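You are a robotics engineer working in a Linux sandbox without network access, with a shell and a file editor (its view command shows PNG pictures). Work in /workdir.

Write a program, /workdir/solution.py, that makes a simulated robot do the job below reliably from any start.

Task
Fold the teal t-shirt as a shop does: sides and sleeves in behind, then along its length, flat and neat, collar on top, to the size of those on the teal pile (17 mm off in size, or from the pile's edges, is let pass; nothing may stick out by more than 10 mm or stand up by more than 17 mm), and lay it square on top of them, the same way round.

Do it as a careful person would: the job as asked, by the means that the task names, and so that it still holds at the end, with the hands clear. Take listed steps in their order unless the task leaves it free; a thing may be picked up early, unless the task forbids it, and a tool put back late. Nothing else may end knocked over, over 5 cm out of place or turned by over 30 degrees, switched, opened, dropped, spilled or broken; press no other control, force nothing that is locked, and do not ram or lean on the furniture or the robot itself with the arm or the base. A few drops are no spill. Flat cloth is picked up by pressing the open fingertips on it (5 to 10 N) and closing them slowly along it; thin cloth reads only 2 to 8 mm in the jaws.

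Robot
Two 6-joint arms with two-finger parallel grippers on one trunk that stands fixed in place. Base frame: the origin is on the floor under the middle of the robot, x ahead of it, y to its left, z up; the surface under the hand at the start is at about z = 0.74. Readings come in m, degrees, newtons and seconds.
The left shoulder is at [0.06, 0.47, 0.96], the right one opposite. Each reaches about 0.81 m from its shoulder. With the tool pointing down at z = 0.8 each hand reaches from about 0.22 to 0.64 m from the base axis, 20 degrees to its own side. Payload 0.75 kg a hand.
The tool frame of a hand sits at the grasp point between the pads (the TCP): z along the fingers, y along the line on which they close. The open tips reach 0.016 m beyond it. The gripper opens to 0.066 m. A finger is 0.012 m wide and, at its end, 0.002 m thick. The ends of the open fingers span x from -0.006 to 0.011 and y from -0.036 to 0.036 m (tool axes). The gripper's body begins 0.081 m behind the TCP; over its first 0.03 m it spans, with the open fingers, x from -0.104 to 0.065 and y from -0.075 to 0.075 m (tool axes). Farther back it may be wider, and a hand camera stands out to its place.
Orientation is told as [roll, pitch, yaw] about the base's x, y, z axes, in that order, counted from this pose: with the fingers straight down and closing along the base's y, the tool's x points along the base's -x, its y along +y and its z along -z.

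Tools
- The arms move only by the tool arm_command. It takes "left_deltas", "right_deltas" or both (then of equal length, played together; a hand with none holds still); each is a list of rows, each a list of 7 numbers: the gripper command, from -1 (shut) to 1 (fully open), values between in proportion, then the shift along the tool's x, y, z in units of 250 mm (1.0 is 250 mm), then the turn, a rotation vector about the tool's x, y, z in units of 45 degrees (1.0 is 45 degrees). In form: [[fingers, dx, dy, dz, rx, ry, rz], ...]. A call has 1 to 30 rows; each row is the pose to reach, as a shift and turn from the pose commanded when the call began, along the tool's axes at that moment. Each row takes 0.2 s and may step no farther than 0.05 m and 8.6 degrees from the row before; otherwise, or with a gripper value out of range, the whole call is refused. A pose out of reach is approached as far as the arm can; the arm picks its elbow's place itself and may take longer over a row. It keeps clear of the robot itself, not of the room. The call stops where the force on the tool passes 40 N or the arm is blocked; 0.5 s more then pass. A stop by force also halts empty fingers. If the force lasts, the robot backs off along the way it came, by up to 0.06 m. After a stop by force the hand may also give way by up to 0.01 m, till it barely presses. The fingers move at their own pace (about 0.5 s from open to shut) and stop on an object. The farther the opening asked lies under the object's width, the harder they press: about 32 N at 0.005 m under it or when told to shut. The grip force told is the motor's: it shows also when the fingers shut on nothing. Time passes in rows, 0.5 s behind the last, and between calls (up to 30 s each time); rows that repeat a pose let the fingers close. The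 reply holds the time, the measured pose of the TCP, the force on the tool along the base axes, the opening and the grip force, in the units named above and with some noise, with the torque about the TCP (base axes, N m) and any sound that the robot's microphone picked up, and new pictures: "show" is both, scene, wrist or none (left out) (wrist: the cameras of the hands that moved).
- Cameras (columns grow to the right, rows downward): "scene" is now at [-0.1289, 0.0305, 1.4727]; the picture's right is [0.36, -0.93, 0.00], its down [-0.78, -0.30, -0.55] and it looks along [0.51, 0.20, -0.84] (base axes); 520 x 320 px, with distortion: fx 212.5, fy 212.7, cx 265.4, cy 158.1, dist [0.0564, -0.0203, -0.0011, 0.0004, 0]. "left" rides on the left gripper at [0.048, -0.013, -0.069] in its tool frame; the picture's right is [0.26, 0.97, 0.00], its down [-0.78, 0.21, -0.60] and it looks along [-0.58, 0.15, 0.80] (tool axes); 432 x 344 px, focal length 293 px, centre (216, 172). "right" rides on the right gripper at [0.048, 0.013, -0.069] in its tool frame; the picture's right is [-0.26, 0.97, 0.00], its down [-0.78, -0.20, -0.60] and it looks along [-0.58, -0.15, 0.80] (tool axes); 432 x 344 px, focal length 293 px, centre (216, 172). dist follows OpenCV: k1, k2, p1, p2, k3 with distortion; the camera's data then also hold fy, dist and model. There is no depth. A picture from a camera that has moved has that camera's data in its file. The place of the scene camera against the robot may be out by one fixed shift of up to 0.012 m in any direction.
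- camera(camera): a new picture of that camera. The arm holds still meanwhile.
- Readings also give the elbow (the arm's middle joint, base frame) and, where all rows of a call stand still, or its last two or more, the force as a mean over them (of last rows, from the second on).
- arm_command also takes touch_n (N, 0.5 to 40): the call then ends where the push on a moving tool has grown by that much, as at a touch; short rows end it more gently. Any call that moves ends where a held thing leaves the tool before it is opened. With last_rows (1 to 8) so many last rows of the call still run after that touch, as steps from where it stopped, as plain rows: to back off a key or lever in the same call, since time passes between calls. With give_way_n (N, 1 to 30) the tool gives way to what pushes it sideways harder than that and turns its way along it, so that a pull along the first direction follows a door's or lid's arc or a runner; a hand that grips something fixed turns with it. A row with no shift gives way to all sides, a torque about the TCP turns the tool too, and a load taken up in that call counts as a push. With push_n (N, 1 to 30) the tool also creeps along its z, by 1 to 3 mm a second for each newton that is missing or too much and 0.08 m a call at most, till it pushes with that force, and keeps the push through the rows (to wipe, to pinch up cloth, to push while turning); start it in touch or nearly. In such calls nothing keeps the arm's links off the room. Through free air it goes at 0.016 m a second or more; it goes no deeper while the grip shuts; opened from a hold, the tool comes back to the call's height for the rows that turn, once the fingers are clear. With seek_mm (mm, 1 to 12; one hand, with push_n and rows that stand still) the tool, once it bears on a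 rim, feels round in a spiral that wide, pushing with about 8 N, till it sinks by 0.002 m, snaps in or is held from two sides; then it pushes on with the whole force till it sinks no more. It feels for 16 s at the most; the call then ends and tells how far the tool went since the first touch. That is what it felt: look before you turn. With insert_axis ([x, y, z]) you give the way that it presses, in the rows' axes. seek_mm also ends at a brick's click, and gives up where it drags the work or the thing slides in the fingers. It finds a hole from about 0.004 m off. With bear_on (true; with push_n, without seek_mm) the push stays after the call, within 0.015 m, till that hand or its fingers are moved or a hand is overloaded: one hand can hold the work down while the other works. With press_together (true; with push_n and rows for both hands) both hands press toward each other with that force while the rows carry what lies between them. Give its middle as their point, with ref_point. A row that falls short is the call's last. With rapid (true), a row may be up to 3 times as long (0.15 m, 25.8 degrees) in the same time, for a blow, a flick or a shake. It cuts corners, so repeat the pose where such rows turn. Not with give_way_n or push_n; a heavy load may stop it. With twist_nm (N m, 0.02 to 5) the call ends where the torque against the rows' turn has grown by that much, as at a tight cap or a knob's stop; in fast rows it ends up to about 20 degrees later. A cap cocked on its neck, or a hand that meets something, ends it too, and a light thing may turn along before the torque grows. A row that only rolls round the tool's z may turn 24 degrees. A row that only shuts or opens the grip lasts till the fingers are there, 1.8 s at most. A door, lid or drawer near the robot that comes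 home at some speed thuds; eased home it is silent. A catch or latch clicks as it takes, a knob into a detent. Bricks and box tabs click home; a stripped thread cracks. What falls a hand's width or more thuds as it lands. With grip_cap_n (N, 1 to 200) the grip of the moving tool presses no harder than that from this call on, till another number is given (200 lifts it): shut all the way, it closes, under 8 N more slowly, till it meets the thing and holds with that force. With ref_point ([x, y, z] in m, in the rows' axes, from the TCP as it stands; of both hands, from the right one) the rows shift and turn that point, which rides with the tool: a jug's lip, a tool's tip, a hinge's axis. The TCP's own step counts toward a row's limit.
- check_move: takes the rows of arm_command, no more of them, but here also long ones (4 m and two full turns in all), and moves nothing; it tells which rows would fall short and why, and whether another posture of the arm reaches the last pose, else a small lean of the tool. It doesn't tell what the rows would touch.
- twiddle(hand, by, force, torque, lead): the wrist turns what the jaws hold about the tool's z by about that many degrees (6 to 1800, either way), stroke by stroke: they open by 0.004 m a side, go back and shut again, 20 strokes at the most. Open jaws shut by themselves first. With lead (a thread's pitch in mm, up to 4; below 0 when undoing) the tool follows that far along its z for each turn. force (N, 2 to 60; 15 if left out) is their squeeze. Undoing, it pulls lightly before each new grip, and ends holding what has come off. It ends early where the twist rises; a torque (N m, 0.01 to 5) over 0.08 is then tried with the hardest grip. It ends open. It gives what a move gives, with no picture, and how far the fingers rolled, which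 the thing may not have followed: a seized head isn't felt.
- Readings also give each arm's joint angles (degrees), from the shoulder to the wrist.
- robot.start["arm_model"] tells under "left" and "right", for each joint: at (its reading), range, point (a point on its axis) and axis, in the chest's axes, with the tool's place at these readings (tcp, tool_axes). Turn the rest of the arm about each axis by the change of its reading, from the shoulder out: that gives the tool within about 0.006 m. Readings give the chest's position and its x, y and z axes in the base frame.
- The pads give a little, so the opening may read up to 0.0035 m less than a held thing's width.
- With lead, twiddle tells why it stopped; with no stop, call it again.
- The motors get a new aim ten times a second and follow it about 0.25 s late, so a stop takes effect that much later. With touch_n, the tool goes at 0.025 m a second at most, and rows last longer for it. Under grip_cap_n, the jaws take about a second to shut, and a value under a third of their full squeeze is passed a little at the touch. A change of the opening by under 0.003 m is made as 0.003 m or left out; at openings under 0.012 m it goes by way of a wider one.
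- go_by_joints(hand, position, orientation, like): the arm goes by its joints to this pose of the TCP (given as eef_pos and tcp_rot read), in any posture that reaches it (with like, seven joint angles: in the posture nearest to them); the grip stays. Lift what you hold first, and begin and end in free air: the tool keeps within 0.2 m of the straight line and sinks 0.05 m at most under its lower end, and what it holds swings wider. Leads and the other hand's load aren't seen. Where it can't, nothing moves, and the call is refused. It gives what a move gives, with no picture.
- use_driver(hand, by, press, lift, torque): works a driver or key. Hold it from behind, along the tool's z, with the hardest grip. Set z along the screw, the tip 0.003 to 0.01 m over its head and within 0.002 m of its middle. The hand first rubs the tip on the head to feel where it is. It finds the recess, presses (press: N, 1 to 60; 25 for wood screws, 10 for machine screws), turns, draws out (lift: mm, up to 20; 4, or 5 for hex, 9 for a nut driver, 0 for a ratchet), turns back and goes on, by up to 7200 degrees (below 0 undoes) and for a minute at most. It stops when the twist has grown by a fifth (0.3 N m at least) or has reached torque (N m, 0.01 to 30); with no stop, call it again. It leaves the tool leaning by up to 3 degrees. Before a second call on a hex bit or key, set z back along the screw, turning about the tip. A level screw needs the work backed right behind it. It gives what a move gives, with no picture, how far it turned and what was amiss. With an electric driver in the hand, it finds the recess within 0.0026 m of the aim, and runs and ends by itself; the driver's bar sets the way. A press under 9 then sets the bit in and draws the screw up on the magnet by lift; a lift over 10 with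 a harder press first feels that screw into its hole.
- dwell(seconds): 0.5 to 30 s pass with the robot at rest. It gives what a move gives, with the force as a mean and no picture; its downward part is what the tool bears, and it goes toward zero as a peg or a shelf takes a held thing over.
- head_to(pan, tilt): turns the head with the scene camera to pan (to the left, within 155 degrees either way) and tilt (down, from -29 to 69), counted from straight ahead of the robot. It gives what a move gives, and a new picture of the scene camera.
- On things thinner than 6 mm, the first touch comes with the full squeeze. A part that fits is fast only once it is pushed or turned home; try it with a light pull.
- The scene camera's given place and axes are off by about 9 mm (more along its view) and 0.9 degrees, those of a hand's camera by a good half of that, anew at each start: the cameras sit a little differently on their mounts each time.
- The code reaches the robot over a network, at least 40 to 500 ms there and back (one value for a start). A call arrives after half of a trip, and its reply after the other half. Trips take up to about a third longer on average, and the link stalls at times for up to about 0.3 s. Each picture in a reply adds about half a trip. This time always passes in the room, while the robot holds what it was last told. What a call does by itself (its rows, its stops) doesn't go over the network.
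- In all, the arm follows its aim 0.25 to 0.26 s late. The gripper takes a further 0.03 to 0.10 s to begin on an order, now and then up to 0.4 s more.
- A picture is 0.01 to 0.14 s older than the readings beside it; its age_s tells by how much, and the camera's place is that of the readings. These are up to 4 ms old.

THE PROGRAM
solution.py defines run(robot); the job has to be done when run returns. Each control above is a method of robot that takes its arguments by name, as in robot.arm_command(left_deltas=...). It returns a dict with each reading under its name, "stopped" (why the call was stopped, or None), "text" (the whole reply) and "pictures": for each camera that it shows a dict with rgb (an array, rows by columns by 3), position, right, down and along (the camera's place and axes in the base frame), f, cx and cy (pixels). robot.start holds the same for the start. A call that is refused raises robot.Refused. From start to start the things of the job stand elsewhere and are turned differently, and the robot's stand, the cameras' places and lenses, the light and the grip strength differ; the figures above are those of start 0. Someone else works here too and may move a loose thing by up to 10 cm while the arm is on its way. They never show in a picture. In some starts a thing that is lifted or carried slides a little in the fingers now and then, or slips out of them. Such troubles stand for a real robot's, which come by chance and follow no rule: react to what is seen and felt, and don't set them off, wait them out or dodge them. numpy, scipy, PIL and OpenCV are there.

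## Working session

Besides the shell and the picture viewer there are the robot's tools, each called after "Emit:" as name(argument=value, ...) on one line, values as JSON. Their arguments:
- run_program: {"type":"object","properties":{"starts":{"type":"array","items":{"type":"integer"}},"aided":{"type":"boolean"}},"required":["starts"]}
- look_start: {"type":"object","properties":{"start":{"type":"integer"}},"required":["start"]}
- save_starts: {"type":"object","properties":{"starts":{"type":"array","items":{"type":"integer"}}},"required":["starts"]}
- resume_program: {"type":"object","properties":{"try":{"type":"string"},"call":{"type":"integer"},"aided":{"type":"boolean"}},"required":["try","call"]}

Start 0 reads:
time_s: 0.0
left_eef_pos: [0.35, 0.2289, 1.0455]
left_tcp_rot: [0.8, 0.9, -0.1]
left_contact_force: [0.0, 0.4, 0.4]
left_torque: [-0.01, 0.01, 0.01]
left_finger_gap: 0.066
left_finger_force: 0.1
left_joint angles: [39.7, 4.2, 0.0, 87.6, 0.0, 89.4, 39.6]
left_elbow: [0.123, 0.4181, 1.2551]
right_eef_pos: [0.2762, -0.083, 1.0547]
right_tcp_rot: [-1.0, 0.6, 0.3]
right_contact_force: [-0.3, 0.0, -0.7]
right_torque: [0.0, 0.0, -0.01]
right_finger_gap: 0.066
right_finger_force: 0.0
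right_joint angles: [60.8, 17.9, 0.0, 67.0, 0.0, 96.4, 60.4]
right_elbow: [0.1331, -0.3401, 1.2271]
chest position: [0.0002, 0.0001, 0.9601]
chest axes: [[1.0, 0.0, 0.0], [0.0, 1.0, 0.0], [0.0, 0.0, 1.0]]
head pan, tilt: [21.4, 56.8]
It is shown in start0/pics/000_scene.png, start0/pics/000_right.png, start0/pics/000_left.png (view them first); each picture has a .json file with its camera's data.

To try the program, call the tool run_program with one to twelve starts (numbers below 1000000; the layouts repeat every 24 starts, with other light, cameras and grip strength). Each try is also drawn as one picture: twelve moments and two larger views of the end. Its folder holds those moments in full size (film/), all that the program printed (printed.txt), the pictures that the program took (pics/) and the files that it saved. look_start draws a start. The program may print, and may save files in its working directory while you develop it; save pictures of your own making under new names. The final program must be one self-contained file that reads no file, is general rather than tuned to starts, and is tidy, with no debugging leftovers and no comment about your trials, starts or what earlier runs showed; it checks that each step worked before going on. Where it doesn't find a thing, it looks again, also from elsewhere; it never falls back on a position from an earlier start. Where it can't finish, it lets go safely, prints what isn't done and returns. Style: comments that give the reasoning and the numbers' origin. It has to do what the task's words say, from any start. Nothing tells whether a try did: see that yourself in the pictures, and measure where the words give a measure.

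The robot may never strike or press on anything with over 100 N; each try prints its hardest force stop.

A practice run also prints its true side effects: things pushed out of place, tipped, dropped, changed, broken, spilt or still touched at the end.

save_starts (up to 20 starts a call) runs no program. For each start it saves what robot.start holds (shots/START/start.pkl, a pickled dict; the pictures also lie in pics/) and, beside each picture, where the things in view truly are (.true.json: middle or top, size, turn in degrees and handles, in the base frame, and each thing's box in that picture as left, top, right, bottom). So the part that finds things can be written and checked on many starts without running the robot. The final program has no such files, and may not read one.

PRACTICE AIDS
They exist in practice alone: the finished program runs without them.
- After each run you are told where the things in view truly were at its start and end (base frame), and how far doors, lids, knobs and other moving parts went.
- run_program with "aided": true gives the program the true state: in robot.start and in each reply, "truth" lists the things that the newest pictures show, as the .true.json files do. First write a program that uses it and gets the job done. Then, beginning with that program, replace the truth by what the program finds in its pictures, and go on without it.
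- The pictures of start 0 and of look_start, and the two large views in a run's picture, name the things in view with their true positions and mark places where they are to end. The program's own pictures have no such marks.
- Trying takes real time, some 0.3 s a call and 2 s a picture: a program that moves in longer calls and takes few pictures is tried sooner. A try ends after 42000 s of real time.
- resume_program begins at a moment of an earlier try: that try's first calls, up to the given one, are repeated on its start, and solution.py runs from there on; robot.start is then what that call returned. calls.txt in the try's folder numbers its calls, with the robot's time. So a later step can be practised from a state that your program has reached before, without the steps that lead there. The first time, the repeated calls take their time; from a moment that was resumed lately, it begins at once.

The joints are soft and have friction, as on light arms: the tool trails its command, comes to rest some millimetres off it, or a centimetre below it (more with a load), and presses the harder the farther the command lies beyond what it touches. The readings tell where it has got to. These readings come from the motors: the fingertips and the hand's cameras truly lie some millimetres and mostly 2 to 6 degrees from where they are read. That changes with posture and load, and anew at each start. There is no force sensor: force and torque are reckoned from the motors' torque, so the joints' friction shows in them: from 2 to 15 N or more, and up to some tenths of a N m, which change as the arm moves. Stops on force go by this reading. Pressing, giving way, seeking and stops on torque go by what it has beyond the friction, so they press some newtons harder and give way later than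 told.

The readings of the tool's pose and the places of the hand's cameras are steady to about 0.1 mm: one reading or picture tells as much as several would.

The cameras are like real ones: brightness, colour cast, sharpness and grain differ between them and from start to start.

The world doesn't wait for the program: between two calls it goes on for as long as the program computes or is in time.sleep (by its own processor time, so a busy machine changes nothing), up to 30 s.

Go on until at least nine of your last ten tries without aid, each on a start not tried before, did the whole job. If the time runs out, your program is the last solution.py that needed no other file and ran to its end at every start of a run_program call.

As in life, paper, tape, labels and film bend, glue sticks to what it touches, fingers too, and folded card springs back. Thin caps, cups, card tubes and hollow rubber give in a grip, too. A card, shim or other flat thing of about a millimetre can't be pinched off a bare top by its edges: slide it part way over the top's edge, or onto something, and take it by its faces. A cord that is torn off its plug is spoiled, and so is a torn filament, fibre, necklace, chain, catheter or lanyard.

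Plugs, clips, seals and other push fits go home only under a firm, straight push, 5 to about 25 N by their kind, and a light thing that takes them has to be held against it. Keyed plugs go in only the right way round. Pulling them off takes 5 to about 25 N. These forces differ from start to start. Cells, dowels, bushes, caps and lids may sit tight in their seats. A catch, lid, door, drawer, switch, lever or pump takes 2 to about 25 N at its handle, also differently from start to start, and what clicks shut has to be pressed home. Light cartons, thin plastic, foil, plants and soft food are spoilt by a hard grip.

```bash
cd /workdir; ls -laR . | head -50; cat start0/pics/*.json; nproc; free -g; python3 -c "import cv2, numpy, scipy; print(cv2.__version__, numpy.__version__, scipy.__version__)"
```

```text
.:
total 16
drwxr-xr-x  4 agent agent 4096 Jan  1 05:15 .
drwxr-xr-x 22 root  root  4096 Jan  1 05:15 ..
drwxr-xr-x  2 agent agent 4096 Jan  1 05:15 pics
drwxr-xr-x  3 agent agent 4096 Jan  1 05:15 start0

./pics:
total 8
drwxr-xr-x 2 agent agent 4096 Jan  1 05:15 .
drwxr-xr-x 4 agent agent 4096 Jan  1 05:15 ..

./start0:
total 12
drwxr-xr-x 3 agent agent 4096 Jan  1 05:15 .
drwxr-xr-x 4 agent agent 4096 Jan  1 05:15 ..
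drwxr-xr-x 2 agent agent 4096 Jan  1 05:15 pics

./start0/pics:
total 644
drwxr-xr-x 2 agent agent   4096 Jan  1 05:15 .
drwxr-xr-x 3 agent agent   4096 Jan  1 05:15 ..
-rw-r--r-- 1 agent agent    198 Jan  1  1970 000_left.json
-rw-r--r-- 1 agent agent 172741 Jan  1  1970 000_left.png
-rw-r--r-- 1 agent agent    199 Jan  1  1970 000_right.json
-rw-r--r-- 1 agent agent 204704 Jan  1  1970 000_right.png
-rw-r--r-- 1 agent agent    276 Jan  1  1970 000_scene.json
-rw-r--r-- 1 agent agent 256420 Jan  1  1970 000_scene.png
{"position": [0.3028, 0.2146, 1.1154], "right": [-0.2533, 0.9672, 0.0174], "down": [0.7864, 0.1955, 0.5859], "along": [0.5633, 0.1621, -0.8102], "f": 293.0, "cx": 216.0, "cy": 172.0, "age_s": 0.018}{"position": [0.2291, -0.0695, 1.125], "right": [0.2511, 0.9678, -0.0208], "down": [0.7834, -0.1906, 0.5915], "along": [0.5685, -0.1648, -0.8059], "f": 293.0, "cx": 216.0, "cy": 172.0, "age_s": 0.03}{"position": [-0.1289, 0.0305, 1.4727], "right": [0.3646, -0.9312, 0.0], "down": [-0.779, -0.305, -0.5478], "along": [0.5101, 0.1997, -0.8366], "f": 212.5, "cx": 265.4, "cy": 158.1, "fy": 212.7, "dist": [0.0564, -0.0203, -0.0011, 0.0004, 0], "model": "radial", "age_s": 0.019}2
               total        used        free      shared  buff/cache   available
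Mem:               3           0           3           0           0           3
Swap:              0           0           0
4.12.0 2.3.5 1.16.1
```

View /workdir/start0/pics/000_scene.png

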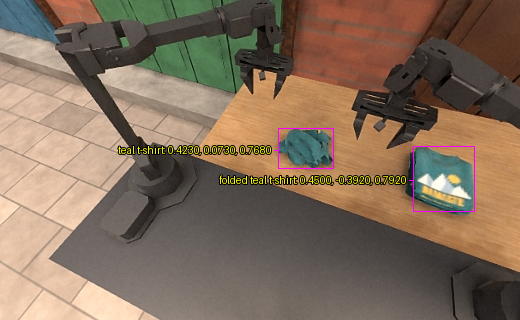

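View /workdir/start0/pics/000_left.png

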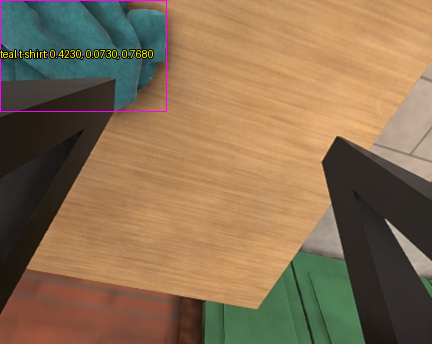

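View /workdir/start0/pics/000_right.png

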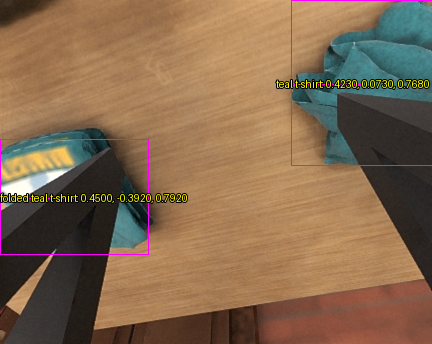

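Emit:
save_starts(starts=[0,1,2,3,4,5,6,7,8,9,10,11,12,13,14,15,16,17,18,19])

```text
shots/0: start.pkl, pics/000_scene.true.json, pics/000_right.true.json, pics/000_left.true.json
shots/1: start.pkl, pics/000_scene.true.json, pics/000_right.true.json, pics/000_left.true.json
shots/2: start.pkl, pics/000_scene.true.json, pics/000_right.true.json, pics/000_left.true.json
shots/3: start.pkl, pics/000_scene.true.json, pics/000_right.true.json, pics/000_left.true.json
shots/4: start.pkl, pics/000_scene.true.json, pics/000_right.true.json, pics/000_left.true.json
shots/5: start.pkl, pics/000_scene.true.json, pics/000_right.true.json, pics/000_left.true.json
shots/6: start.pkl, pics/000_scene.true.json, pics/000_right.true.json, pics/000_left.true.json
shots/7: start.pkl, pics/000_scene.true.json, pics/000_right.true.json, pics/000_left.true.json
shots/8: start.pkl, pics/000_scene.true.json, pics/000_right.true.json, pics/000_left.true.json
shots/9: start.pkl, pics/000_scene.true.json, pics/000_right.true.json, pics/000_left.true.json
shots/10: start.pkl, pics/000_scene.true.json, pics/000_right.true.json, pics/000_left.true.json
shots/11: start.pkl, pics/000_scene.true.json, pics/000_right.true.json, pics/000_left.true.json
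shots/12: start.pkl, pics/000_scene.true.json, pics/000_right.true.json, pics/000_left.true.json
shots/13: start.pkl, pics/000_scene.true.json, pics/000_right.true.json, pics/000_left.true.json
shots/14: start.pkl, pics/000_scene.true.json, pics/000_right.true.json, pics/000_left.true.json
shots/15: start.pkl, pics/000_scene.true.json, pics/000_right.true.json, pics/000_left.true.json
shots/16: start.pkl, pics/000_scene.true.json, pics/000_right.true.json, pics/000_left.true.json
shots/17: start.pkl, pics/000_scene.true.json, pics/000_right.true.json, pics/000_left.true.json
shots/18: start.pkl, pics/000_scene.true.json, pics/000_right.true.json, pics/000_left.true.json
shots/19: start.pkl, pics/000_scene.true.json, pics/000_right.true.json, pics/000_left.true.json
```

Emit:
look_start(start=1)

```text
time_s: 0.0
left_eef_pos: [0.3486, 0.2315, 1.081]
left_tcp_rot: [0.8, 0.9, -0.2]
left_contact_force: [-0.6, 0.8, 0.2]
left_torque: [-0.01, 0.01, 0.01]
left_finger_gap: 0.0659
left_finger_force: 0.0
left_joint angles: [39.6, 3.9, 0.0, 81.2, 0.0, 96.1, 39.3]
left_elbow: [0.121, 0.4189, 1.2551]
right_eef_pos: [0.3292, -0.1268, 1.0432]
right_tcp_rot: [-1.0, 0.8, 0.3]
right_contact_force: [0.5, -0.8, -0.5]
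right_torque: [-0.03, -0.03, -0.01]
right_finger_gap: 0.0659
right_finger_force: 0.0
right_joint angles: [51.9, 16.2, 0.0, 71.7, 0.0, 93.4, 51.5]
right_elbow: [0.147, -0.3591, 1.2317]
chest position: [0.0001, 0.0001, 0.96]
chest axes: [[1.0, 0.0, 0.0], [0.0, 1.0, 0.0], [0.0, 0.0, 1.0]]
head pan, tilt: [-11.4, 49.7]
pictures: runs/002_start1/pics/000_scene.png, runs/002_start1/pics/000_right.png, runs/002_start1/pics/000_left.png
```

```bash
cd /workdir; ls shots/0 shots/0/pics; for i in 0 1 2 3 4 5 6 7 8 9 10 11 12 13 14 15 16 17 18 19; do echo $i; cat shots/$i/pics/000_scene.true.json; echo; done; python3 -c "
import pickle
s=pickle.load(open('shots/0/start.pkl','rb'))
for k,v in s.items():
    if k=='pictures':
        for c,p in v.items(): print(c,{a:(b if a!='rgb' else b.shape) for a,b in p.items()})
    else: print(k,v)
"
```

```text
shots/0:
pics
start.pkl

shots/0/pics:
000_left.json
000_left.png
000_left.true.json
000_right.json
000_right.png
000_right.true.json
000_scene.json
000_scene.png
000_scene.true.json
0
{"time_s": 0.0, "things": [{"name": "teal t-shirt", "centre": [0.423, 0.073, 0.768], "corners": [[0.364, 0.178, 0.753], [0.371, -0.026, 0.751], [0.516, -0.012, 0.747], [0.461, 0.165, 0.778]], "top_z": 0.813, "own_corners": [[0.37, 0.112, 0.742], [0.367, 0.02, 0.742], [0.386, -0.016, 0.741], [0.41, 0.166, 0.741]], "lies_open": 0.21, "neck": [0.51, 0.02, 0.742], "box": [278, 128, 333, 168]}, {"name": "folded teal t-shirt", "centre": [0.45, -0.392, 0.792], "size": [0.189, 0.229, 0.021], "yaw": -94.0, "tilt": 0, "foot_top_z": [0.782, 0.802], "box": [413, 146, 474, 211]}]}
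1
{"time_s": 0.0, "things": [{"name": "teal t-shirt", "centre": [0.398, 0.022, 0.768], "corners": [[0.306, 0.099, 0.753], [0.384, -0.089, 0.751], [0.515, -0.025, 0.747], [0.401, 0.122, 0.778]], "top_z": 0.813, "own_corners": [[0.335, 0.039, 0.742], [0.365, -0.048, 0.742], [0.395, -0.075, 0.741], [0.353, 0.104, 0.741]], "lies_open": 0.21, "neck": [0.498, 0.003, 0.742], "box": [207, 155, 257, 197]}]}
2
{"time_s": 0.0, "things": [{"name": "teal t-shirt", "centre": [0.386, -0.03, 0.768], "corners": [[0.283, 0.033, 0.753], [0.388, -0.142, 0.751], [0.509, -0.059, 0.747], [0.374, 0.069, 0.778]], "top_z": 0.813, "own_corners": [[0.321, -0.022, 0.742], [0.363, -0.104, 0.742], [0.397, -0.125, 0.741], [0.329, 0.045, 0.741]], "lies_open": 0.2, "neck": [0.487, -0.034, 0.742], "box": [224, 129, 289, 187]}, {"name": "folded teal t-shirt", "centre": [0.357, -0.592, 0.792], "size": [0.189, 0.229, 0.021], "yaw": -117.0, "tilt": 0, "foot_top_z": [0.782, 0.802], "box": [399, 112, 462, 172]}, {"name": "folded teal t-shirt", "centre": [0.356, -0.596, 0.771], "size": [0.189, 0.229, 0.021], "yaw": -116.0, "tilt": 0, "foot_top_z": [0.758, 0.783], "box": [399, 118, 460, 176]}, {"name": "folded teal t-shirt", "centre": [0.363, -0.593, 0.75], "size": [0.189, 0.229, 0.021], "yaw": -119.0, "tilt": 0, "foot_top_z": [0.738, 0.762], "box": [393, 119, 452, 179]}]}
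3
{"time_s": 0.0, "things": [{"name": "teal t-shirt", "centre": [0.446, -0.095, 0.768], "corners": [[0.372, -0.001, 0.753], [0.409, -0.201, 0.751], [0.551, -0.165, 0.747], [0.47, 0.002, 0.778]], "top_z": 0.813, "own_corners": [[0.388, -0.065, 0.742], [0.399, -0.156, 0.742], [0.423, -0.189, 0.741], [0.419, -0.006, 0.741]], "lies_open": 0.21, "neck": [0.54, -0.135, 0.742], "box": [208, 169, 261, 215]}]}
4
{"time_s": 0.0, "things": [{"name": "teal t-shirt", "centre": [0.535, -0.14, 0.768], "corners": [[0.451, -0.054, 0.753], [0.508, -0.249, 0.751], [0.646, -0.199, 0.747], [0.548, -0.041, 0.778]], "top_z": 0.813, "own_corners": [[0.474, -0.116, 0.742], [0.494, -0.206, 0.742], [0.521, -0.236, 0.741], [0.499, -0.054, 0.741]], "lies_open": 0.2, "neck": [0.632, -0.17, 0.742], "box": [248, 102, 295, 138]}, {"name": "folded teal t-shirt", "centre": [0.541, -0.53, 0.792], "size": [0.189, 0.229, 0.021], "yaw": -78.0, "tilt": 0, "foot_top_z": [0.782, 0.802], "box": [327, 87, 383, 125]}]}
5
{"time_s": 0.0, "things": [{"name": "teal t-shirt", "centre": [0.4, -0.067, 0.768], "corners": [[0.305, 0.007, 0.753], [0.389, -0.179, 0.751], [0.519, -0.11, 0.747], [0.4, 0.032, 0.778]], "top_z": 0.813, "own_corners": [[0.336, -0.052, 0.742], [0.369, -0.138, 0.742], [0.4, -0.164, 0.741], [0.352, 0.013, 0.741]], "lies_open": 0.2, "neck": [0.501, -0.083, 0.742], "box": [180, 138, 241, 196]}]}
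6
{"time_s": 0.0, "things": [{"name": "teal t-shirt", "centre": [0.457, 0.142, 0.768], "corners": [[0.356, 0.208, 0.753], [0.455, 0.03, 0.751], [0.578, 0.108, 0.747], [0.449, 0.241, 0.778]], "top_z": 0.813, "own_corners": [[0.392, 0.152, 0.742], [0.431, 0.069, 0.742], [0.465, 0.046, 0.741], [0.403, 0.218, 0.741]], "lies_open": 0.21, "neck": [0.558, 0.134, 0.742], "box": [207, 101, 256, 141]}, {"name": "folded teal t-shirt", "centre": [0.473, -0.405, 0.792], "size": [0.189, 0.229, 0.021], "yaw": -57.0, "tilt": 0, "foot_top_z": [0.782, 0.802], "box": [324, 86, 386, 131]}, {"name": "folded teal t-shirt", "centre": [0.479, -0.413, 0.771], "size": [0.189, 0.229, 0.021], "yaw": -56.0, "tilt": 0, "foot_top_z": [0.758, 0.783], "box": [324, 104, 384, 134]}, {"name": "folded teal t-shirt", "centre": [0.48, -0.405, 0.75], "size": [0.189, 0.229, 0.021], "yaw": -59.0, "tilt": 0, "foot_top_z": [0.738, 0.762], "box": [322, 103, 368, 137]}]}
7
{"time_s": 0.0, "things": [{"name": "teal t-shirt", "centre": [0.464, -0.069, 0.768], "corners": [[0.408, 0.037, 0.753], [0.409, -0.167, 0.751], [0.555, -0.158, 0.747], [0.505, 0.021, 0.778]], "top_z": 0.813, "own_corners": [[0.412, -0.03, 0.742], [0.407, -0.121, 0.742], [0.425, -0.158, 0.741], [0.454, 0.023, 0.741]], "lies_open": 0.2, "neck": [0.549, -0.125, 0.742], "box": [207, 188, 263, 232]}, {"name": "folded teal t-shirt", "centre": [0.427, -0.647, 0.792], "size": [0.189, 0.229, 0.021], "yaw": -112.0, "tilt": 0, "foot_top_z": [0.782, 0.802], "box": [342, 168, 394, 207]}, {"name": "folded teal t-shirt", "centre": [0.426, -0.655, 0.771], "size": [0.189, 0.229, 0.021], "yaw": -110.0, "tilt": 0, "foot_top_z": [0.758, 0.783], "box": [342, 173, 394, 210]}, {"name": "folded teal t-shirt", "centre": [0.433, -0.649, 0.75], "size": [0.189, 0.229, 0.021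], "yaw": -113.0, "tilt": 0, "foot_top_z": [0.738, 0.762], "box": [340, 174, 389, 213]}]}
8
{"time_s": 0.0, "things": [{"name": "teal t-shirt", "centre": [0.381, -0.036, 0.768], "corners": [[0.328, 0.071, 0.753], [0.322, -0.132, 0.751], [0.468, -0.127, 0.747], [0.424, 0.053, 0.778]], "top_z": 0.813, "own_corners": [[0.33, 0.005, 0.742], [0.321, -0.086, 0.742], [0.338, -0.123, 0.741], [0.373, 0.057, 0.741]], "lies_open": 0.2, "neck": [0.464, -0.095, 0.742], "box": [179, 92, 246, 145]}, {"name": "folded teal t-shirt", "centre": [0.325, -0.515, 0.792], "size": [0.189, 0.229, 0.021], "yaw": -70.0, "tilt": 0, "foot_top_z": [0.782, 0.802], "box": [311, 57, 386, 115]}, {"name": "folded teal t-shirt", "centre": [0.331, -0.522, 0.771], "size": [0.189, 0.229, 0.021], "yaw": -69.0, "tilt": 0, "foot_top_z": [0.758, 0.783], "box": [311, 84, 384, 117]}, {"name": "folded teal t-shirt", "centre": [0.335, -0.512, 0.75], "size": [0.189, 0.229, 0.021], "yaw": -72.0, "tilt": 0, "foot_top_z": [0.738, 0.762], "box": [308, 81, 351, 119]}]}
9
{"time_s": 0.0, "things": [{"name": "teal t-shirt", "centre": [0.358, -0.017, 0.768], "corners": [[0.306, 0.091, 0.753], [0.299, -0.113, 0.751], [0.445, -0.109, 0.747], [0.402, 0.072, 0.778]], "top_z": 0.813, "own_corners": [[0.307, 0.025, 0.742], [0.298, -0.067, 0.742], [0.315, -0.104, 0.741], [0.351, 0.076, 0.741]], "lies_open": 0.21, "neck": [0.441, -0.076, 0.742], "box": [300, 176, 369, 229]}]}
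10
{"time_s": 0.0, "things": [{"name": "teal t-shirt", "centre": [0.392, 0.057, 0.768], "corners": [[0.317, 0.15, 0.753], [0.356, -0.049, 0.751], [0.498, -0.012, 0.747], [0.415, 0.154, 0.778]], "top_z": 0.813, "own_corners": [[0.333, 0.086, 0.742], [0.345, -0.005, 0.742], [0.37, -0.037, 0.741], [0.364, 0.146, 0.741]], "lies_open": 0.2, "neck": [0.486, 0.018, 0.742], "box": [241, 122, 292, 161]}, {"name": "folded teal t-shirt", "centre": [0.401, -0.423, 0.792], "size": [0.189, 0.229, 0.021], "yaw": -119.0, "tilt": 0, "foot_top_z": [0.782, 0.802], "box": [354, 121, 412, 174]}]}
11
{"time_s": 0.0, "things": [{"name": "teal t-shirt", "centre": [0.446, 0.076, 0.768], "corners": [[0.333, 0.114, 0.753], [0.473, -0.033, 0.751], [0.573, 0.075, 0.747], [0.413, 0.17, 0.778]], "top_z": 0.813, "own_corners": [[0.381, 0.069, 0.742], [0.44, -0.001, 0.742], [0.478, -0.015, 0.741], [0.375, 0.136, 0.741]], "lies_open": 0.2, "neck": [0.546, 0.094, 0.742], "box": [258, 162, 318, 213]}, {"name": "folded teal t-shirt", "centre": [0.354, -0.384, 0.792], "size": [0.189, 0.229, 0.021], "yaw": -82.0, "tilt": 0, "foot_top_z": [0.782, 0.802], "box": [399, 203, 490, 281]}, {"name": "folded teal t-shirt", "centre": [0.36, -0.385, 0.771], "size": [0.189, 0.229, 0.021], "yaw": -81.0, "tilt": 0, "foot_top_z": [0.758, 0.783], "box": [398, 211, 487, 284]}, {"name": "folded teal t-shirt", "centre": [0.365, -0.379, 0.75], "size": [0.189, 0.229, 0.021], "yaw": -84.0, "tilt": 0, "foot_top_z": [0.738, 0.762], "box": [394, 211, 475, 285]}]}
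12
{"time_s": 0.0, "things": [{"name": "teal t-shirt", "centre": [0.519, 0.007, 0.768], "corners": [[0.451, 0.106, 0.753], [0.477, -0.096, 0.751], [0.62, -0.069, 0.747], [0.549, 0.103, 0.778]], "top_z": 0.813, "own_corners": [[0.463, 0.041, 0.742], [0.469, -0.051, 0.742], [0.491, -0.085, 0.741], [0.497, 0.098, 0.741]], "lies_open": 0.2, "neck": [0.611, -0.037, 0.742], "box": [254, 195, 302, 231]}, {"name": "folded teal t-shirt", "centre": [0.481, -0.469, 0.792], "size": [0.189, 0.229, 0.021], "yaw": -102.0, "tilt": 0, "foot_top_z": [0.782, 0.802], "box": [366, 204, 422, 256]}, {"name": "folded teal t-shirt", "centre": [0.483, -0.483, 0.771], "size": [0.189, 0.229, 0.021], "yaw": -101.0, "tilt": 0, "foot_top_z": [0.758, 0.783], "box": [365, 209, 422, 259]}, {"name": "folded teal t-shirt", "centre": [0.489, -0.476, 0.75], "size": [0.189, 0.229, 0.021], "yaw": -103.0, "tilt": 0, "foot_top_z": [0.738, 0.762], "box": [364, 209, 416, 261]}]}
13
{"time_s": 0.0, "things": [{"name": "teal t-shirt", "centre": [0.447, 0.078, 0.768], "corners": [[0.348, 0.147, 0.753], [0.442, -0.034, 0.751], [0.568, 0.041, 0.747], [0.441, 0.178, 0.778]], "top_z": 0.813, "own_corners": [[0.382, 0.09, 0.742], [0.419, 0.006, 0.742], [0.452, -0.018, 0.741], [0.395, 0.156, 0.741]], "lies_open": 0.21, "neck": [0.548, 0.068, 0.742], "box": [247, 191, 300, 235]}]}
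14
{"time_s": 0.0, "things": [{"name": "teal t-shirt", "centre": [0.485, 0.049, 0.768], "corners": [[0.384, 0.114, 0.753], [0.484, -0.063, 0.751], [0.607, 0.016, 0.747], [0.476, 0.148, 0.778]], "top_z": 0.813, "own_corners": [[0.42, 0.058, 0.742], [0.46, -0.024, 0.742], [0.493, -0.047, 0.741], [0.43, 0.125, 0.741]], "lies_open": 0.2, "neck": [0.586, 0.041, 0.742], "box": [297, 100, 349, 139]}, {"name": "folded teal t-shirt", "centre": [0.475, -0.495, 0.792], "size": [0.189, 0.229, 0.021], "yaw": -120.0, "tilt": 0, "foot_top_z": [0.782, 0.802], "box": [434, 137, 511, 200]}]}
15
{"time_s": 0.0, "things": [{"name": "teal t-shirt", "centre": [0.474, -0.141, 0.768], "corners": [[0.374, -0.074, 0.753], [0.471, -0.253, 0.751], [0.595, -0.176, 0.747], [0.467, -0.042, 0.778]], "top_z": 0.813, "own_corners": [[0.409, -0.131, 0.742], [0.448, -0.214, 0.742], [0.481, -0.237, 0.741], [0.42, -0.064, 0.741]], "lies_open": 0.21, "neck": [0.575, -0.15, 0.742], "box": [281, 174, 330, 217]}]}
16
{"time_s": 0.0, "things": [{"name": "teal t-shirt", "centre": [0.433, -0.032, 0.768], "corners": [[0.334, 0.037, 0.753], [0.428, -0.144, 0.751], [0.554, -0.069, 0.747], [0.427, 0.068, 0.778]], "top_z": 0.813, "own_corners": [[0.368, -0.02, 0.742], [0.405, -0.104, 0.742], [0.438, -0.128, 0.741], [0.381, 0.046, 0.741]], "lies_open": 0.2, "neck": [0.534, -0.042, 0.742], "box": [259, 160, 310, 202]}]}
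17
{"time_s": 0.0, "things": [{"name": "teal t-shirt", "centre": [0.455, -0.091, 0.768], "corners": [[0.363, -0.014, 0.753], [0.441, -0.202, 0.751], [0.572, -0.138, 0.747], [0.458, 0.009, 0.778]], "top_z": 0.813, "own_corners": [[0.392, -0.074, 0.742], [0.422, -0.161, 0.742], [0.452, -0.188, 0.741], [0.41, -0.009, 0.741]], "lies_open": 0.2, "neck": [0.555, -0.11, 0.742], "box": [238, 104, 288, 145]}]}
18
{"time_s": 0.0, "things": [{"name": "teal t-shirt", "centre": [0.395, -0.105, 0.768], "corners": [[0.294, -0.04, 0.753], [0.394, -0.217, 0.751], [0.517, -0.137, 0.747], [0.386, -0.006, 0.778]], "top_z": 0.813, "own_corners": [[0.33, -0.096, 0.742], [0.37, -0.178, 0.742], [0.404, -0.201, 0.741], [0.34, -0.029, 0.741]], "lies_open": 0.21, "neck": [0.496, -0.112, 0.742], "box": [272, 141, 322, 184]}, {"name": "folded teal t-shirt", "centre": [0.42, -0.523, 0.792], "size": [0.189, 0.229, 0.021], "yaw": -90.0, "tilt": 0, "foot_top_z": [0.782, 0.802], "box": [371, 136, 433, 180]}, {"name": "folded teal t-shirt", "centre": [0.425, -0.529, 0.771], "size": [0.189, 0.229, 0.021], "yaw": -89.0, "tilt": 0, "foot_top_z": [0.758, 0.783], "box": [371, 141, 432, 184]}, {"name": "folded teal t-shirt", "centre": [0.429, -0.525, 0.75], "size": [0.189, 0.229, 0.021], "yaw": -92.0, "tilt": 0, "foot_top_z": [0.738, 0.762], "box": [367, 142, 425, 185]}]}
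19
{"time_s": 0.0, "things": [{"name": "teal t-shirt", "centre": [0.407, 0.089, 0.768], "corners": [[0.302, 0.147, 0.753], [0.415, -0.023, 0.751], [0.531, 0.065, 0.747], [0.392, 0.187, 0.778]], "top_z": 0.813, "own_corners": [[0.342, 0.094, 0.742], [0.388, 0.014, 0.742], [0.423, -0.006, 0.741], [0.348, 0.161, 0.741]], "lies_open": 0.2, "neck": [0.509, 0.089, 0.742], "box": [235, 138, 283, 178]}, {"name": "folded teal t-shirt", "centre": [0.428, -0.391, 0.792], "size": [0.189, 0.229, 0.021], "yaw": -73.0, "tilt": 0, "foot_top_z": [0.782, 0.802], "box": [343, 136, 406, 182]}, {"name": "folded teal t-shirt", "centre": [0.434, -0.396, 0.771], "size": [0.189, 0.229, 0.021], "yaw": -72.0, "tilt": 0, "foot_top_z": [0.758, 0.783], "box": [343, 146, 404, 185]}, {"name": "folded teal t-shirt", "centre": [0.438, -0.386, 0.75], "size": [0.189, 0.229, 0.021], "yaw": -74.0, "tilt": 0, "foot_top_z": [0.738, 0.762], "box": [340, 146, 397, 185]}]}
stopped None
text time_s: 0.0
left_eef_pos: [0.35, 0.2289, 1.0455]
left_tcp_rot: [0.8, 0.9, -0.1]
left_contact_force: [0.0, 0.4, 0.4]
left_torque: [-0.01, 0.01, 0.01]
left_finger_gap: 0.066
left_finger_force: 0.1
left_joint angles: [39.7, 4.2, 0.0, 87.6, 0.0, 89.4, 39.6]
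left_elbow: [0.123, 0.4181, 1.2551]
right_eef_pos: [0.2762, -0.083, 1.0547]
right_tcp_rot: [-1.0, 0.6, 0.3]
right_contact_force: [-0.3, 0.0, -0.7]
right_torque: [0.0, 0.0, -0.01]
right_finger_gap: 0.066
right_finger_force: 0.0
right_joint angles: [60.8, 17.9, 0.0, 67.0, 0.0, 96.4, 60.4]
right_elbow: [0.1331, -0.3401, 1.2271]
chest position: [0.0002, 0.0001, 0.9601]
chest axes: [[1.0, 0.0, 0.0], [0.0, 1.0, 0.0], [0.0, 0.0, 1.0]]
head pan, tilt: [21.4, 56.8]
time_s 0.0
left_eef_pos [0.35, 0.2289, 1.0455]
left_tcp_rot [0.8, 0.9, -0.1]
left_contact_force [0.0, 0.4, 0.4]
left_torque [-0.01, 0.01, 0.01]
left_finger_gap 0.066
left_finger_force 0.1
left_joint angles [39.7, 4.2, 0.0, 87.6, 0.0, 89.4, 39.6]
left_elbow [0.123, 0.4181, 1.2551]
right_eef_pos [0.2762, -0.083, 1.0547]
right_tcp_rot [-1.0, 0.6, 0.3]
right_contact_force [-0.3, 0.0, -0.7]
right_torque [0.0, 0.0, -0.01]
right_finger_gap 0.066
right_finger_force 0.0
right_joint angles [60.8, 17.9, 0.0, 67.0, 0.0, 96.4, 60.4]
right_elbow [0.1331, -0.3401, 1.2271]
chest position [0.0002, 0.0001, 0.9601]
chest axes [[1.0, 0.0, 0.0], [0.0, 1.0, 0.0], [0.0, 0.0, 1.0]]
head pan, tilt [21.4, 56.8]
scene {'position': array([-0.1289,  0.0305,  1.4727]), 'right': array([ 0.3646, -0.9312,  0.    ]), 'down': array([-0.779 , -0.305 , -0.5478]), 'along': array([ 0.5101,  0.1997, -0.8366]), 'f': 212.5, 'cx': 265.4, 'cy': 158.1, 'fy': 212.7, 'dist': array([ 0.0564, -0.0203, -0.0011,  0.0004,  0.    ]), 'model': 'radial', 'age_s': 0.019, 'rgb': (320, 520, 3)}
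right {'position': array([ 0.2291, -0.0695,  1.125 ]), 'right': array([ 0.2511,  0.9678, -0.0208]), 'down': array([ 0.7834, -0.1906,  0.5915]), 'along': array([ 0.5685, -0.1648, -0.8059]), 'f': 293.0, 'cx': 216.0, 'cy': 172.0, 'age_s': 0.03, 'rgb': (344, 432, 3)}
left {'position': array([0.3028, 0.2146, 1.1154]), 'right': array([-0.2533,  0.9672,  0.0174]), 'down': array([0.7864, 0.1955, 0.5859]), 'along': array([ 0.5633,  0.1621, -0.8102]), 'f': 293.0, 'cx': 216.0, 'cy': 172.0, 'age_s': 0.018, 'rgb': (344, 432, 3)}
arm_model {'left': {'at': [39.73, 4.21, 0.0, 87.62, -0.01, 89.41, 39.59], 'range': [[-175.0, 175.0], [-104.0, 70.0], [0.0, 0.0], [2.0, 178.0], [-175.0, 175.0], [-105.0, 126.0], [-175.0, 175.0]], 'point': [[0.06, 0.47, -0.048], [0.06, 0.47, 0.0], [0.06, 0.47, 0.0], [0.1226, 0.418, 0.2948], [0.2763, 0.2902, 0.2884], [0.3532, 0.2263, 0.2852], [0.3515, 0.2278, 0.1805]], 'axis': [[0.0, 0.0, -1.0], [0.6391, 0.7691, 0.0], [0.0, 0.0, 0.0], [0.6391, 0.7691, 0.0], [-0.7687, 0.6388, 0.0319], [0.6391, 0.7691, 0.0002], [0.0165, -0.0139, 0.9998]], 'slides': [False, False, False, False, False, False, False], 'tcp': [0.35, 0.2291, 0.0855], 'tool_axes': [[-0.9999, 0.0016, 0.0157], [0.0018, 0.9999, 0.0139], [-0.0157, 0.0139, -0.9998]]}, 'right': {'at': [60.81, 17.86, 0.0, 66.95, 0.01, 96.39, 60.43], 'range': [[-175.0, 175.0], [-104.0, 70.0], [0.0, 0.0], [2.0, 178.0], [-175.0, 175.0], [-105.0, 126.0], [-175.0, 175.0]], 'point': [[0.06, -0.47, -0.0481], [0.06, -0.47, 0.0], [0.06, -0.47, 0.0], [0.1325, -0.3402, 0.2673], [0.2297, -0.1663, 0.2854], [0.2782, -0.0794, 0.2944], [0.2772, -0.0813, 0.1897]], 'axis': [[0.0, 0.0, 1.0], [-0.873, 0.4877, 0.0], [0.0, 0.0, 0.0], [-0.873, 0.4877, 0.0], [0.4857, 0.8694, 0.0904], [-0.873, 0.4877, 0.0002], [-0.0104, -0.0182, -0.9998]], 'slides': [False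, False, False, False, False, False, False], 'tcp': [0.2762, -0.083, 0.0947], 'tool_axes': [[-0.9999, -0.0057, 0.0097], [-0.0059, 0.9998, -0.0182], [-0.0096, -0.0182, -0.9998]]}}
```

```bash
cd /workdir; mkdir -p tools v; cat > tools/mont.py <<'E'
import sys, cv2, numpy as np
def mont(files, cols, out, scale=1.0, labels=None):
    ims=[]
    for i,f in enumerate(files):
        im=cv2.imread(f) if isinstance(f,str) else f
        if scale!=1: im=cv2.resize(im,None,fx=scale,fy=scale,interpolation=cv2.INTER_AREA if scale<1 else cv2.INTER_CUBIC)
        im=im.copy()
        lab=labels[i] if labels else (f[-28:] if isinstance(f,str) else str(i))
        cv2.putText(im,lab,(3,13),cv2.FONT_HERSHEY_SIMPLEX,0.42,(0,0,0),3);cv2.putText(im,lab,(3,13),cv2.FONT_HERSHEY_SIMPLEX,0.42,(0,255,255),1)
        ims.append(im)
    h=max(i.shape[0] for i in ims);w=max(i.shape[1] for i in ims)
    rows=(len(ims)+cols-1)//cols
    M=np.zeros((rows*h,cols*w,3),np.uint8)
    for k,im in enumerate(ims):
        r,c=divmod(k,cols);M[r*h:r*h+im.shape[0],c*w:c*w+im.shape[1]]=im
    cv2.imwrite(out,M)
if __name__=='__main__':
    mont(sys.argv[4:],int(sys.argv[2]),sys.argv[1],float(sys.argv[3]))
E
python3 tools/mont.py v/m.png 4 0.9 $(for i in $(seq 0 19); do echo shots/$i/pics/000_scene.png; done)
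```

```text
(no output)
```

View /workdir/v/m.png

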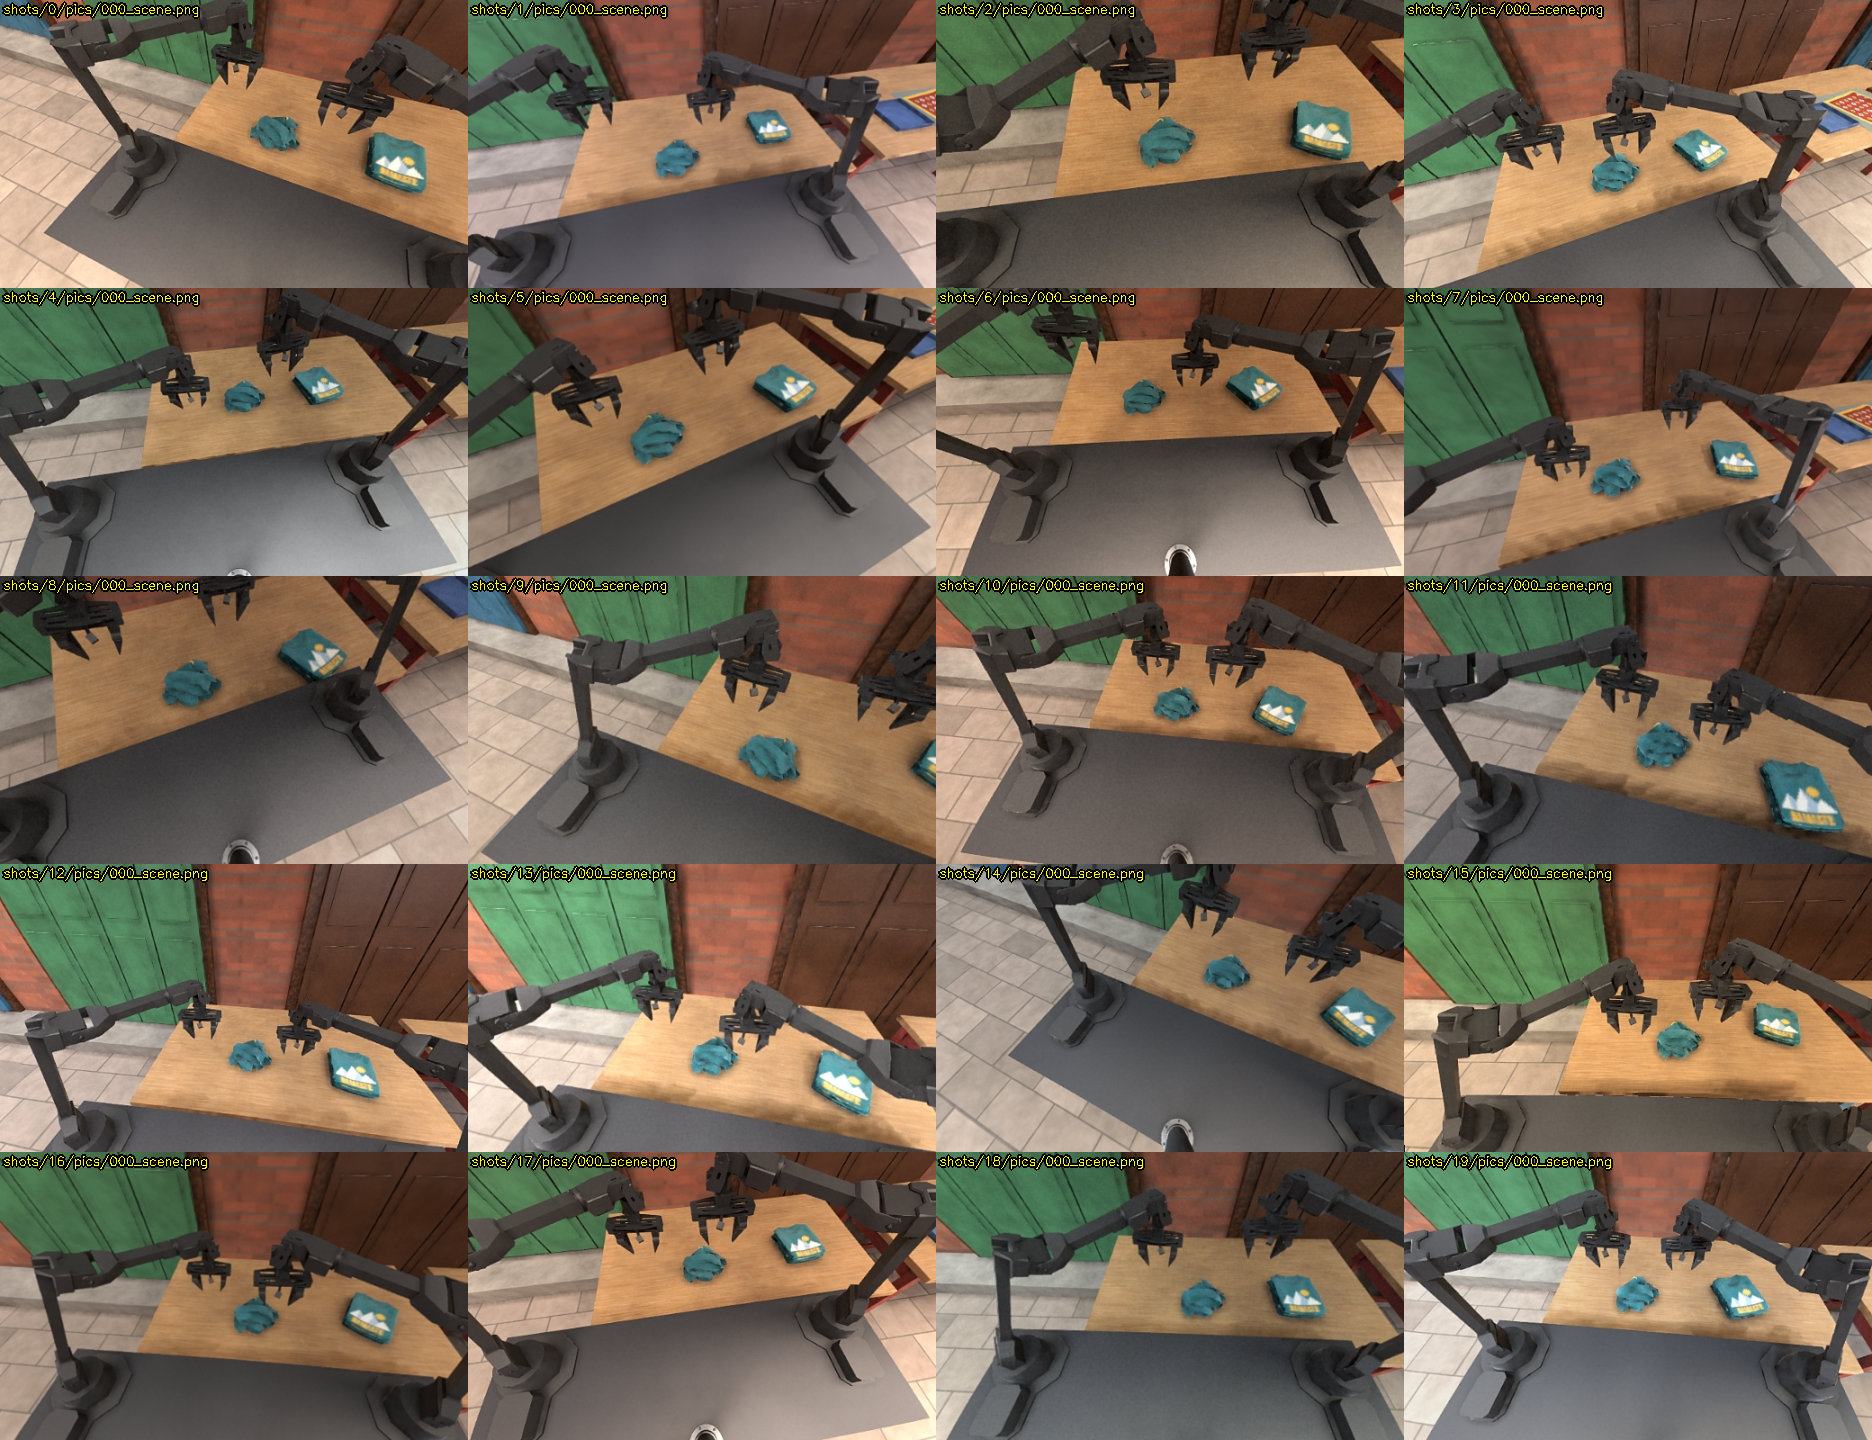

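```bash
cd /workdir; which gcc g++ cc clang rustc tcc; python3 -V; pip list 2>/dev/null | head -60; df -h /workdir /tmp; lscpu | head -20
```

```text
Python 3.13.15
Filesystem      Size  Used Avail Use% Mounted on
/dev/vda        252G  1.4G   80G   2% /
/dev/vda        252G  1.4G   80G   2% /which: no gcc in (/usr/local/sbin:/usr/local/bin:/usr/sbin:/usr/bin:/sbin:/bin)
which: no g++ in (/usr/local/sbin:/usr/local/bin:/usr/sbin:/usr/bin:/sbin:/bin)
which: no cc in (/usr/local/sbin:/usr/local/bin:/usr/sbin:/usr/bin:/sbin:/bin)
which: no clang in (/usr/local/sbin:/usr/local/bin:/usr/sbin:/usr/bin:/sbin:/bin)
which: no rustc in (/usr/local/sbin:/usr/local/bin:/usr/sbin:/usr/bin:/sbin:/bin)
which: no tcc in (/usr/local/sbin:/usr/local/bin:/usr/sbin:/usr/bin:/sbin:/bin)
bash: lscpu: command not found
```

```bash
cd /workdir; cat > tools/top.py <<'E'
import pickle, numpy as np, cv2, sys
sys.path.insert(0,'tools')
from mont import mont
def project(p,P):
    d=P-np.array(p['position']); x=d@np.array(p['right']); y=d@np.array(p['down']); z=d@np.array(p['along'])
    x=x/z;y=y/z
    if 'dist' in p:
        k1,k2,p1,p2,k3=p['dist']; r2=x*x+y*y; f=1+k1*r2+k2*r2*r2+k3*r2**3
        x,y=x*f+2*p1*x*y+p2*(r2+2*x*x), y*f+p1*(r2+2*y*y)+2*p2*x*y
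    return np.stack([x*p['f']+p['cx'], y*p.get('fy',p['f'])+p['cy']],-1)
def top(p,z=0.74,x0=0.0,x1=1.1,y0=-1.05,y1=0.65,res=0.004):
    xs=np.arange(x1,x0,-res); ys=np.arange(y1,y0,-res)
    X,Y=np.meshgrid(xs,ys,indexing='ij')
    uv=project(p,np.stack([X,Y,np.full_like(X,z)],-1)).astype(np.float32)
    return cv2.remap(p['rgb'],uv[...,0],uv[...,1],cv2.INTER_CUBIC)
if __name__=='__main__':
    ims=[]
    for i in range(20):
        s=pickle.load(open(f'shots/{i}/start.pkl','rb'))
        t=top(s['scene'])[...,::-1].copy()
        for x in np.arange(0.2,1.1,0.2): cv2.line(t,(0,int((1.1-x)/.004)),(t.shape[1],int((1.1-x)/.004)),(255,255,255),1)
        for y in np.arange(-0.8,0.6,0.4): cv2.line(t,(int((.65-y)/.004),0),(int((.65-y)/.004),t.shape[0]),(255,255,255),1)
        ims.append(t); print(i,s['scene']['position'],s['scene']['f'],s['left']['f'],s['right']['f'],s['left']['rgb'].shape,s['scene']['rgb'].shape,s['head pan, tilt'],s['chest position'])
    mont(ims,4,'v/m.png')
E
python3 tools/top.py
```

```text
Traceback (most recent call last):
  File "/workdir/tools/top.py", line 20, in <module>
    t=top(s['scene'])[...,::-1].copy()
          ~^^^^^^^^^
KeyError: 'scene'
```

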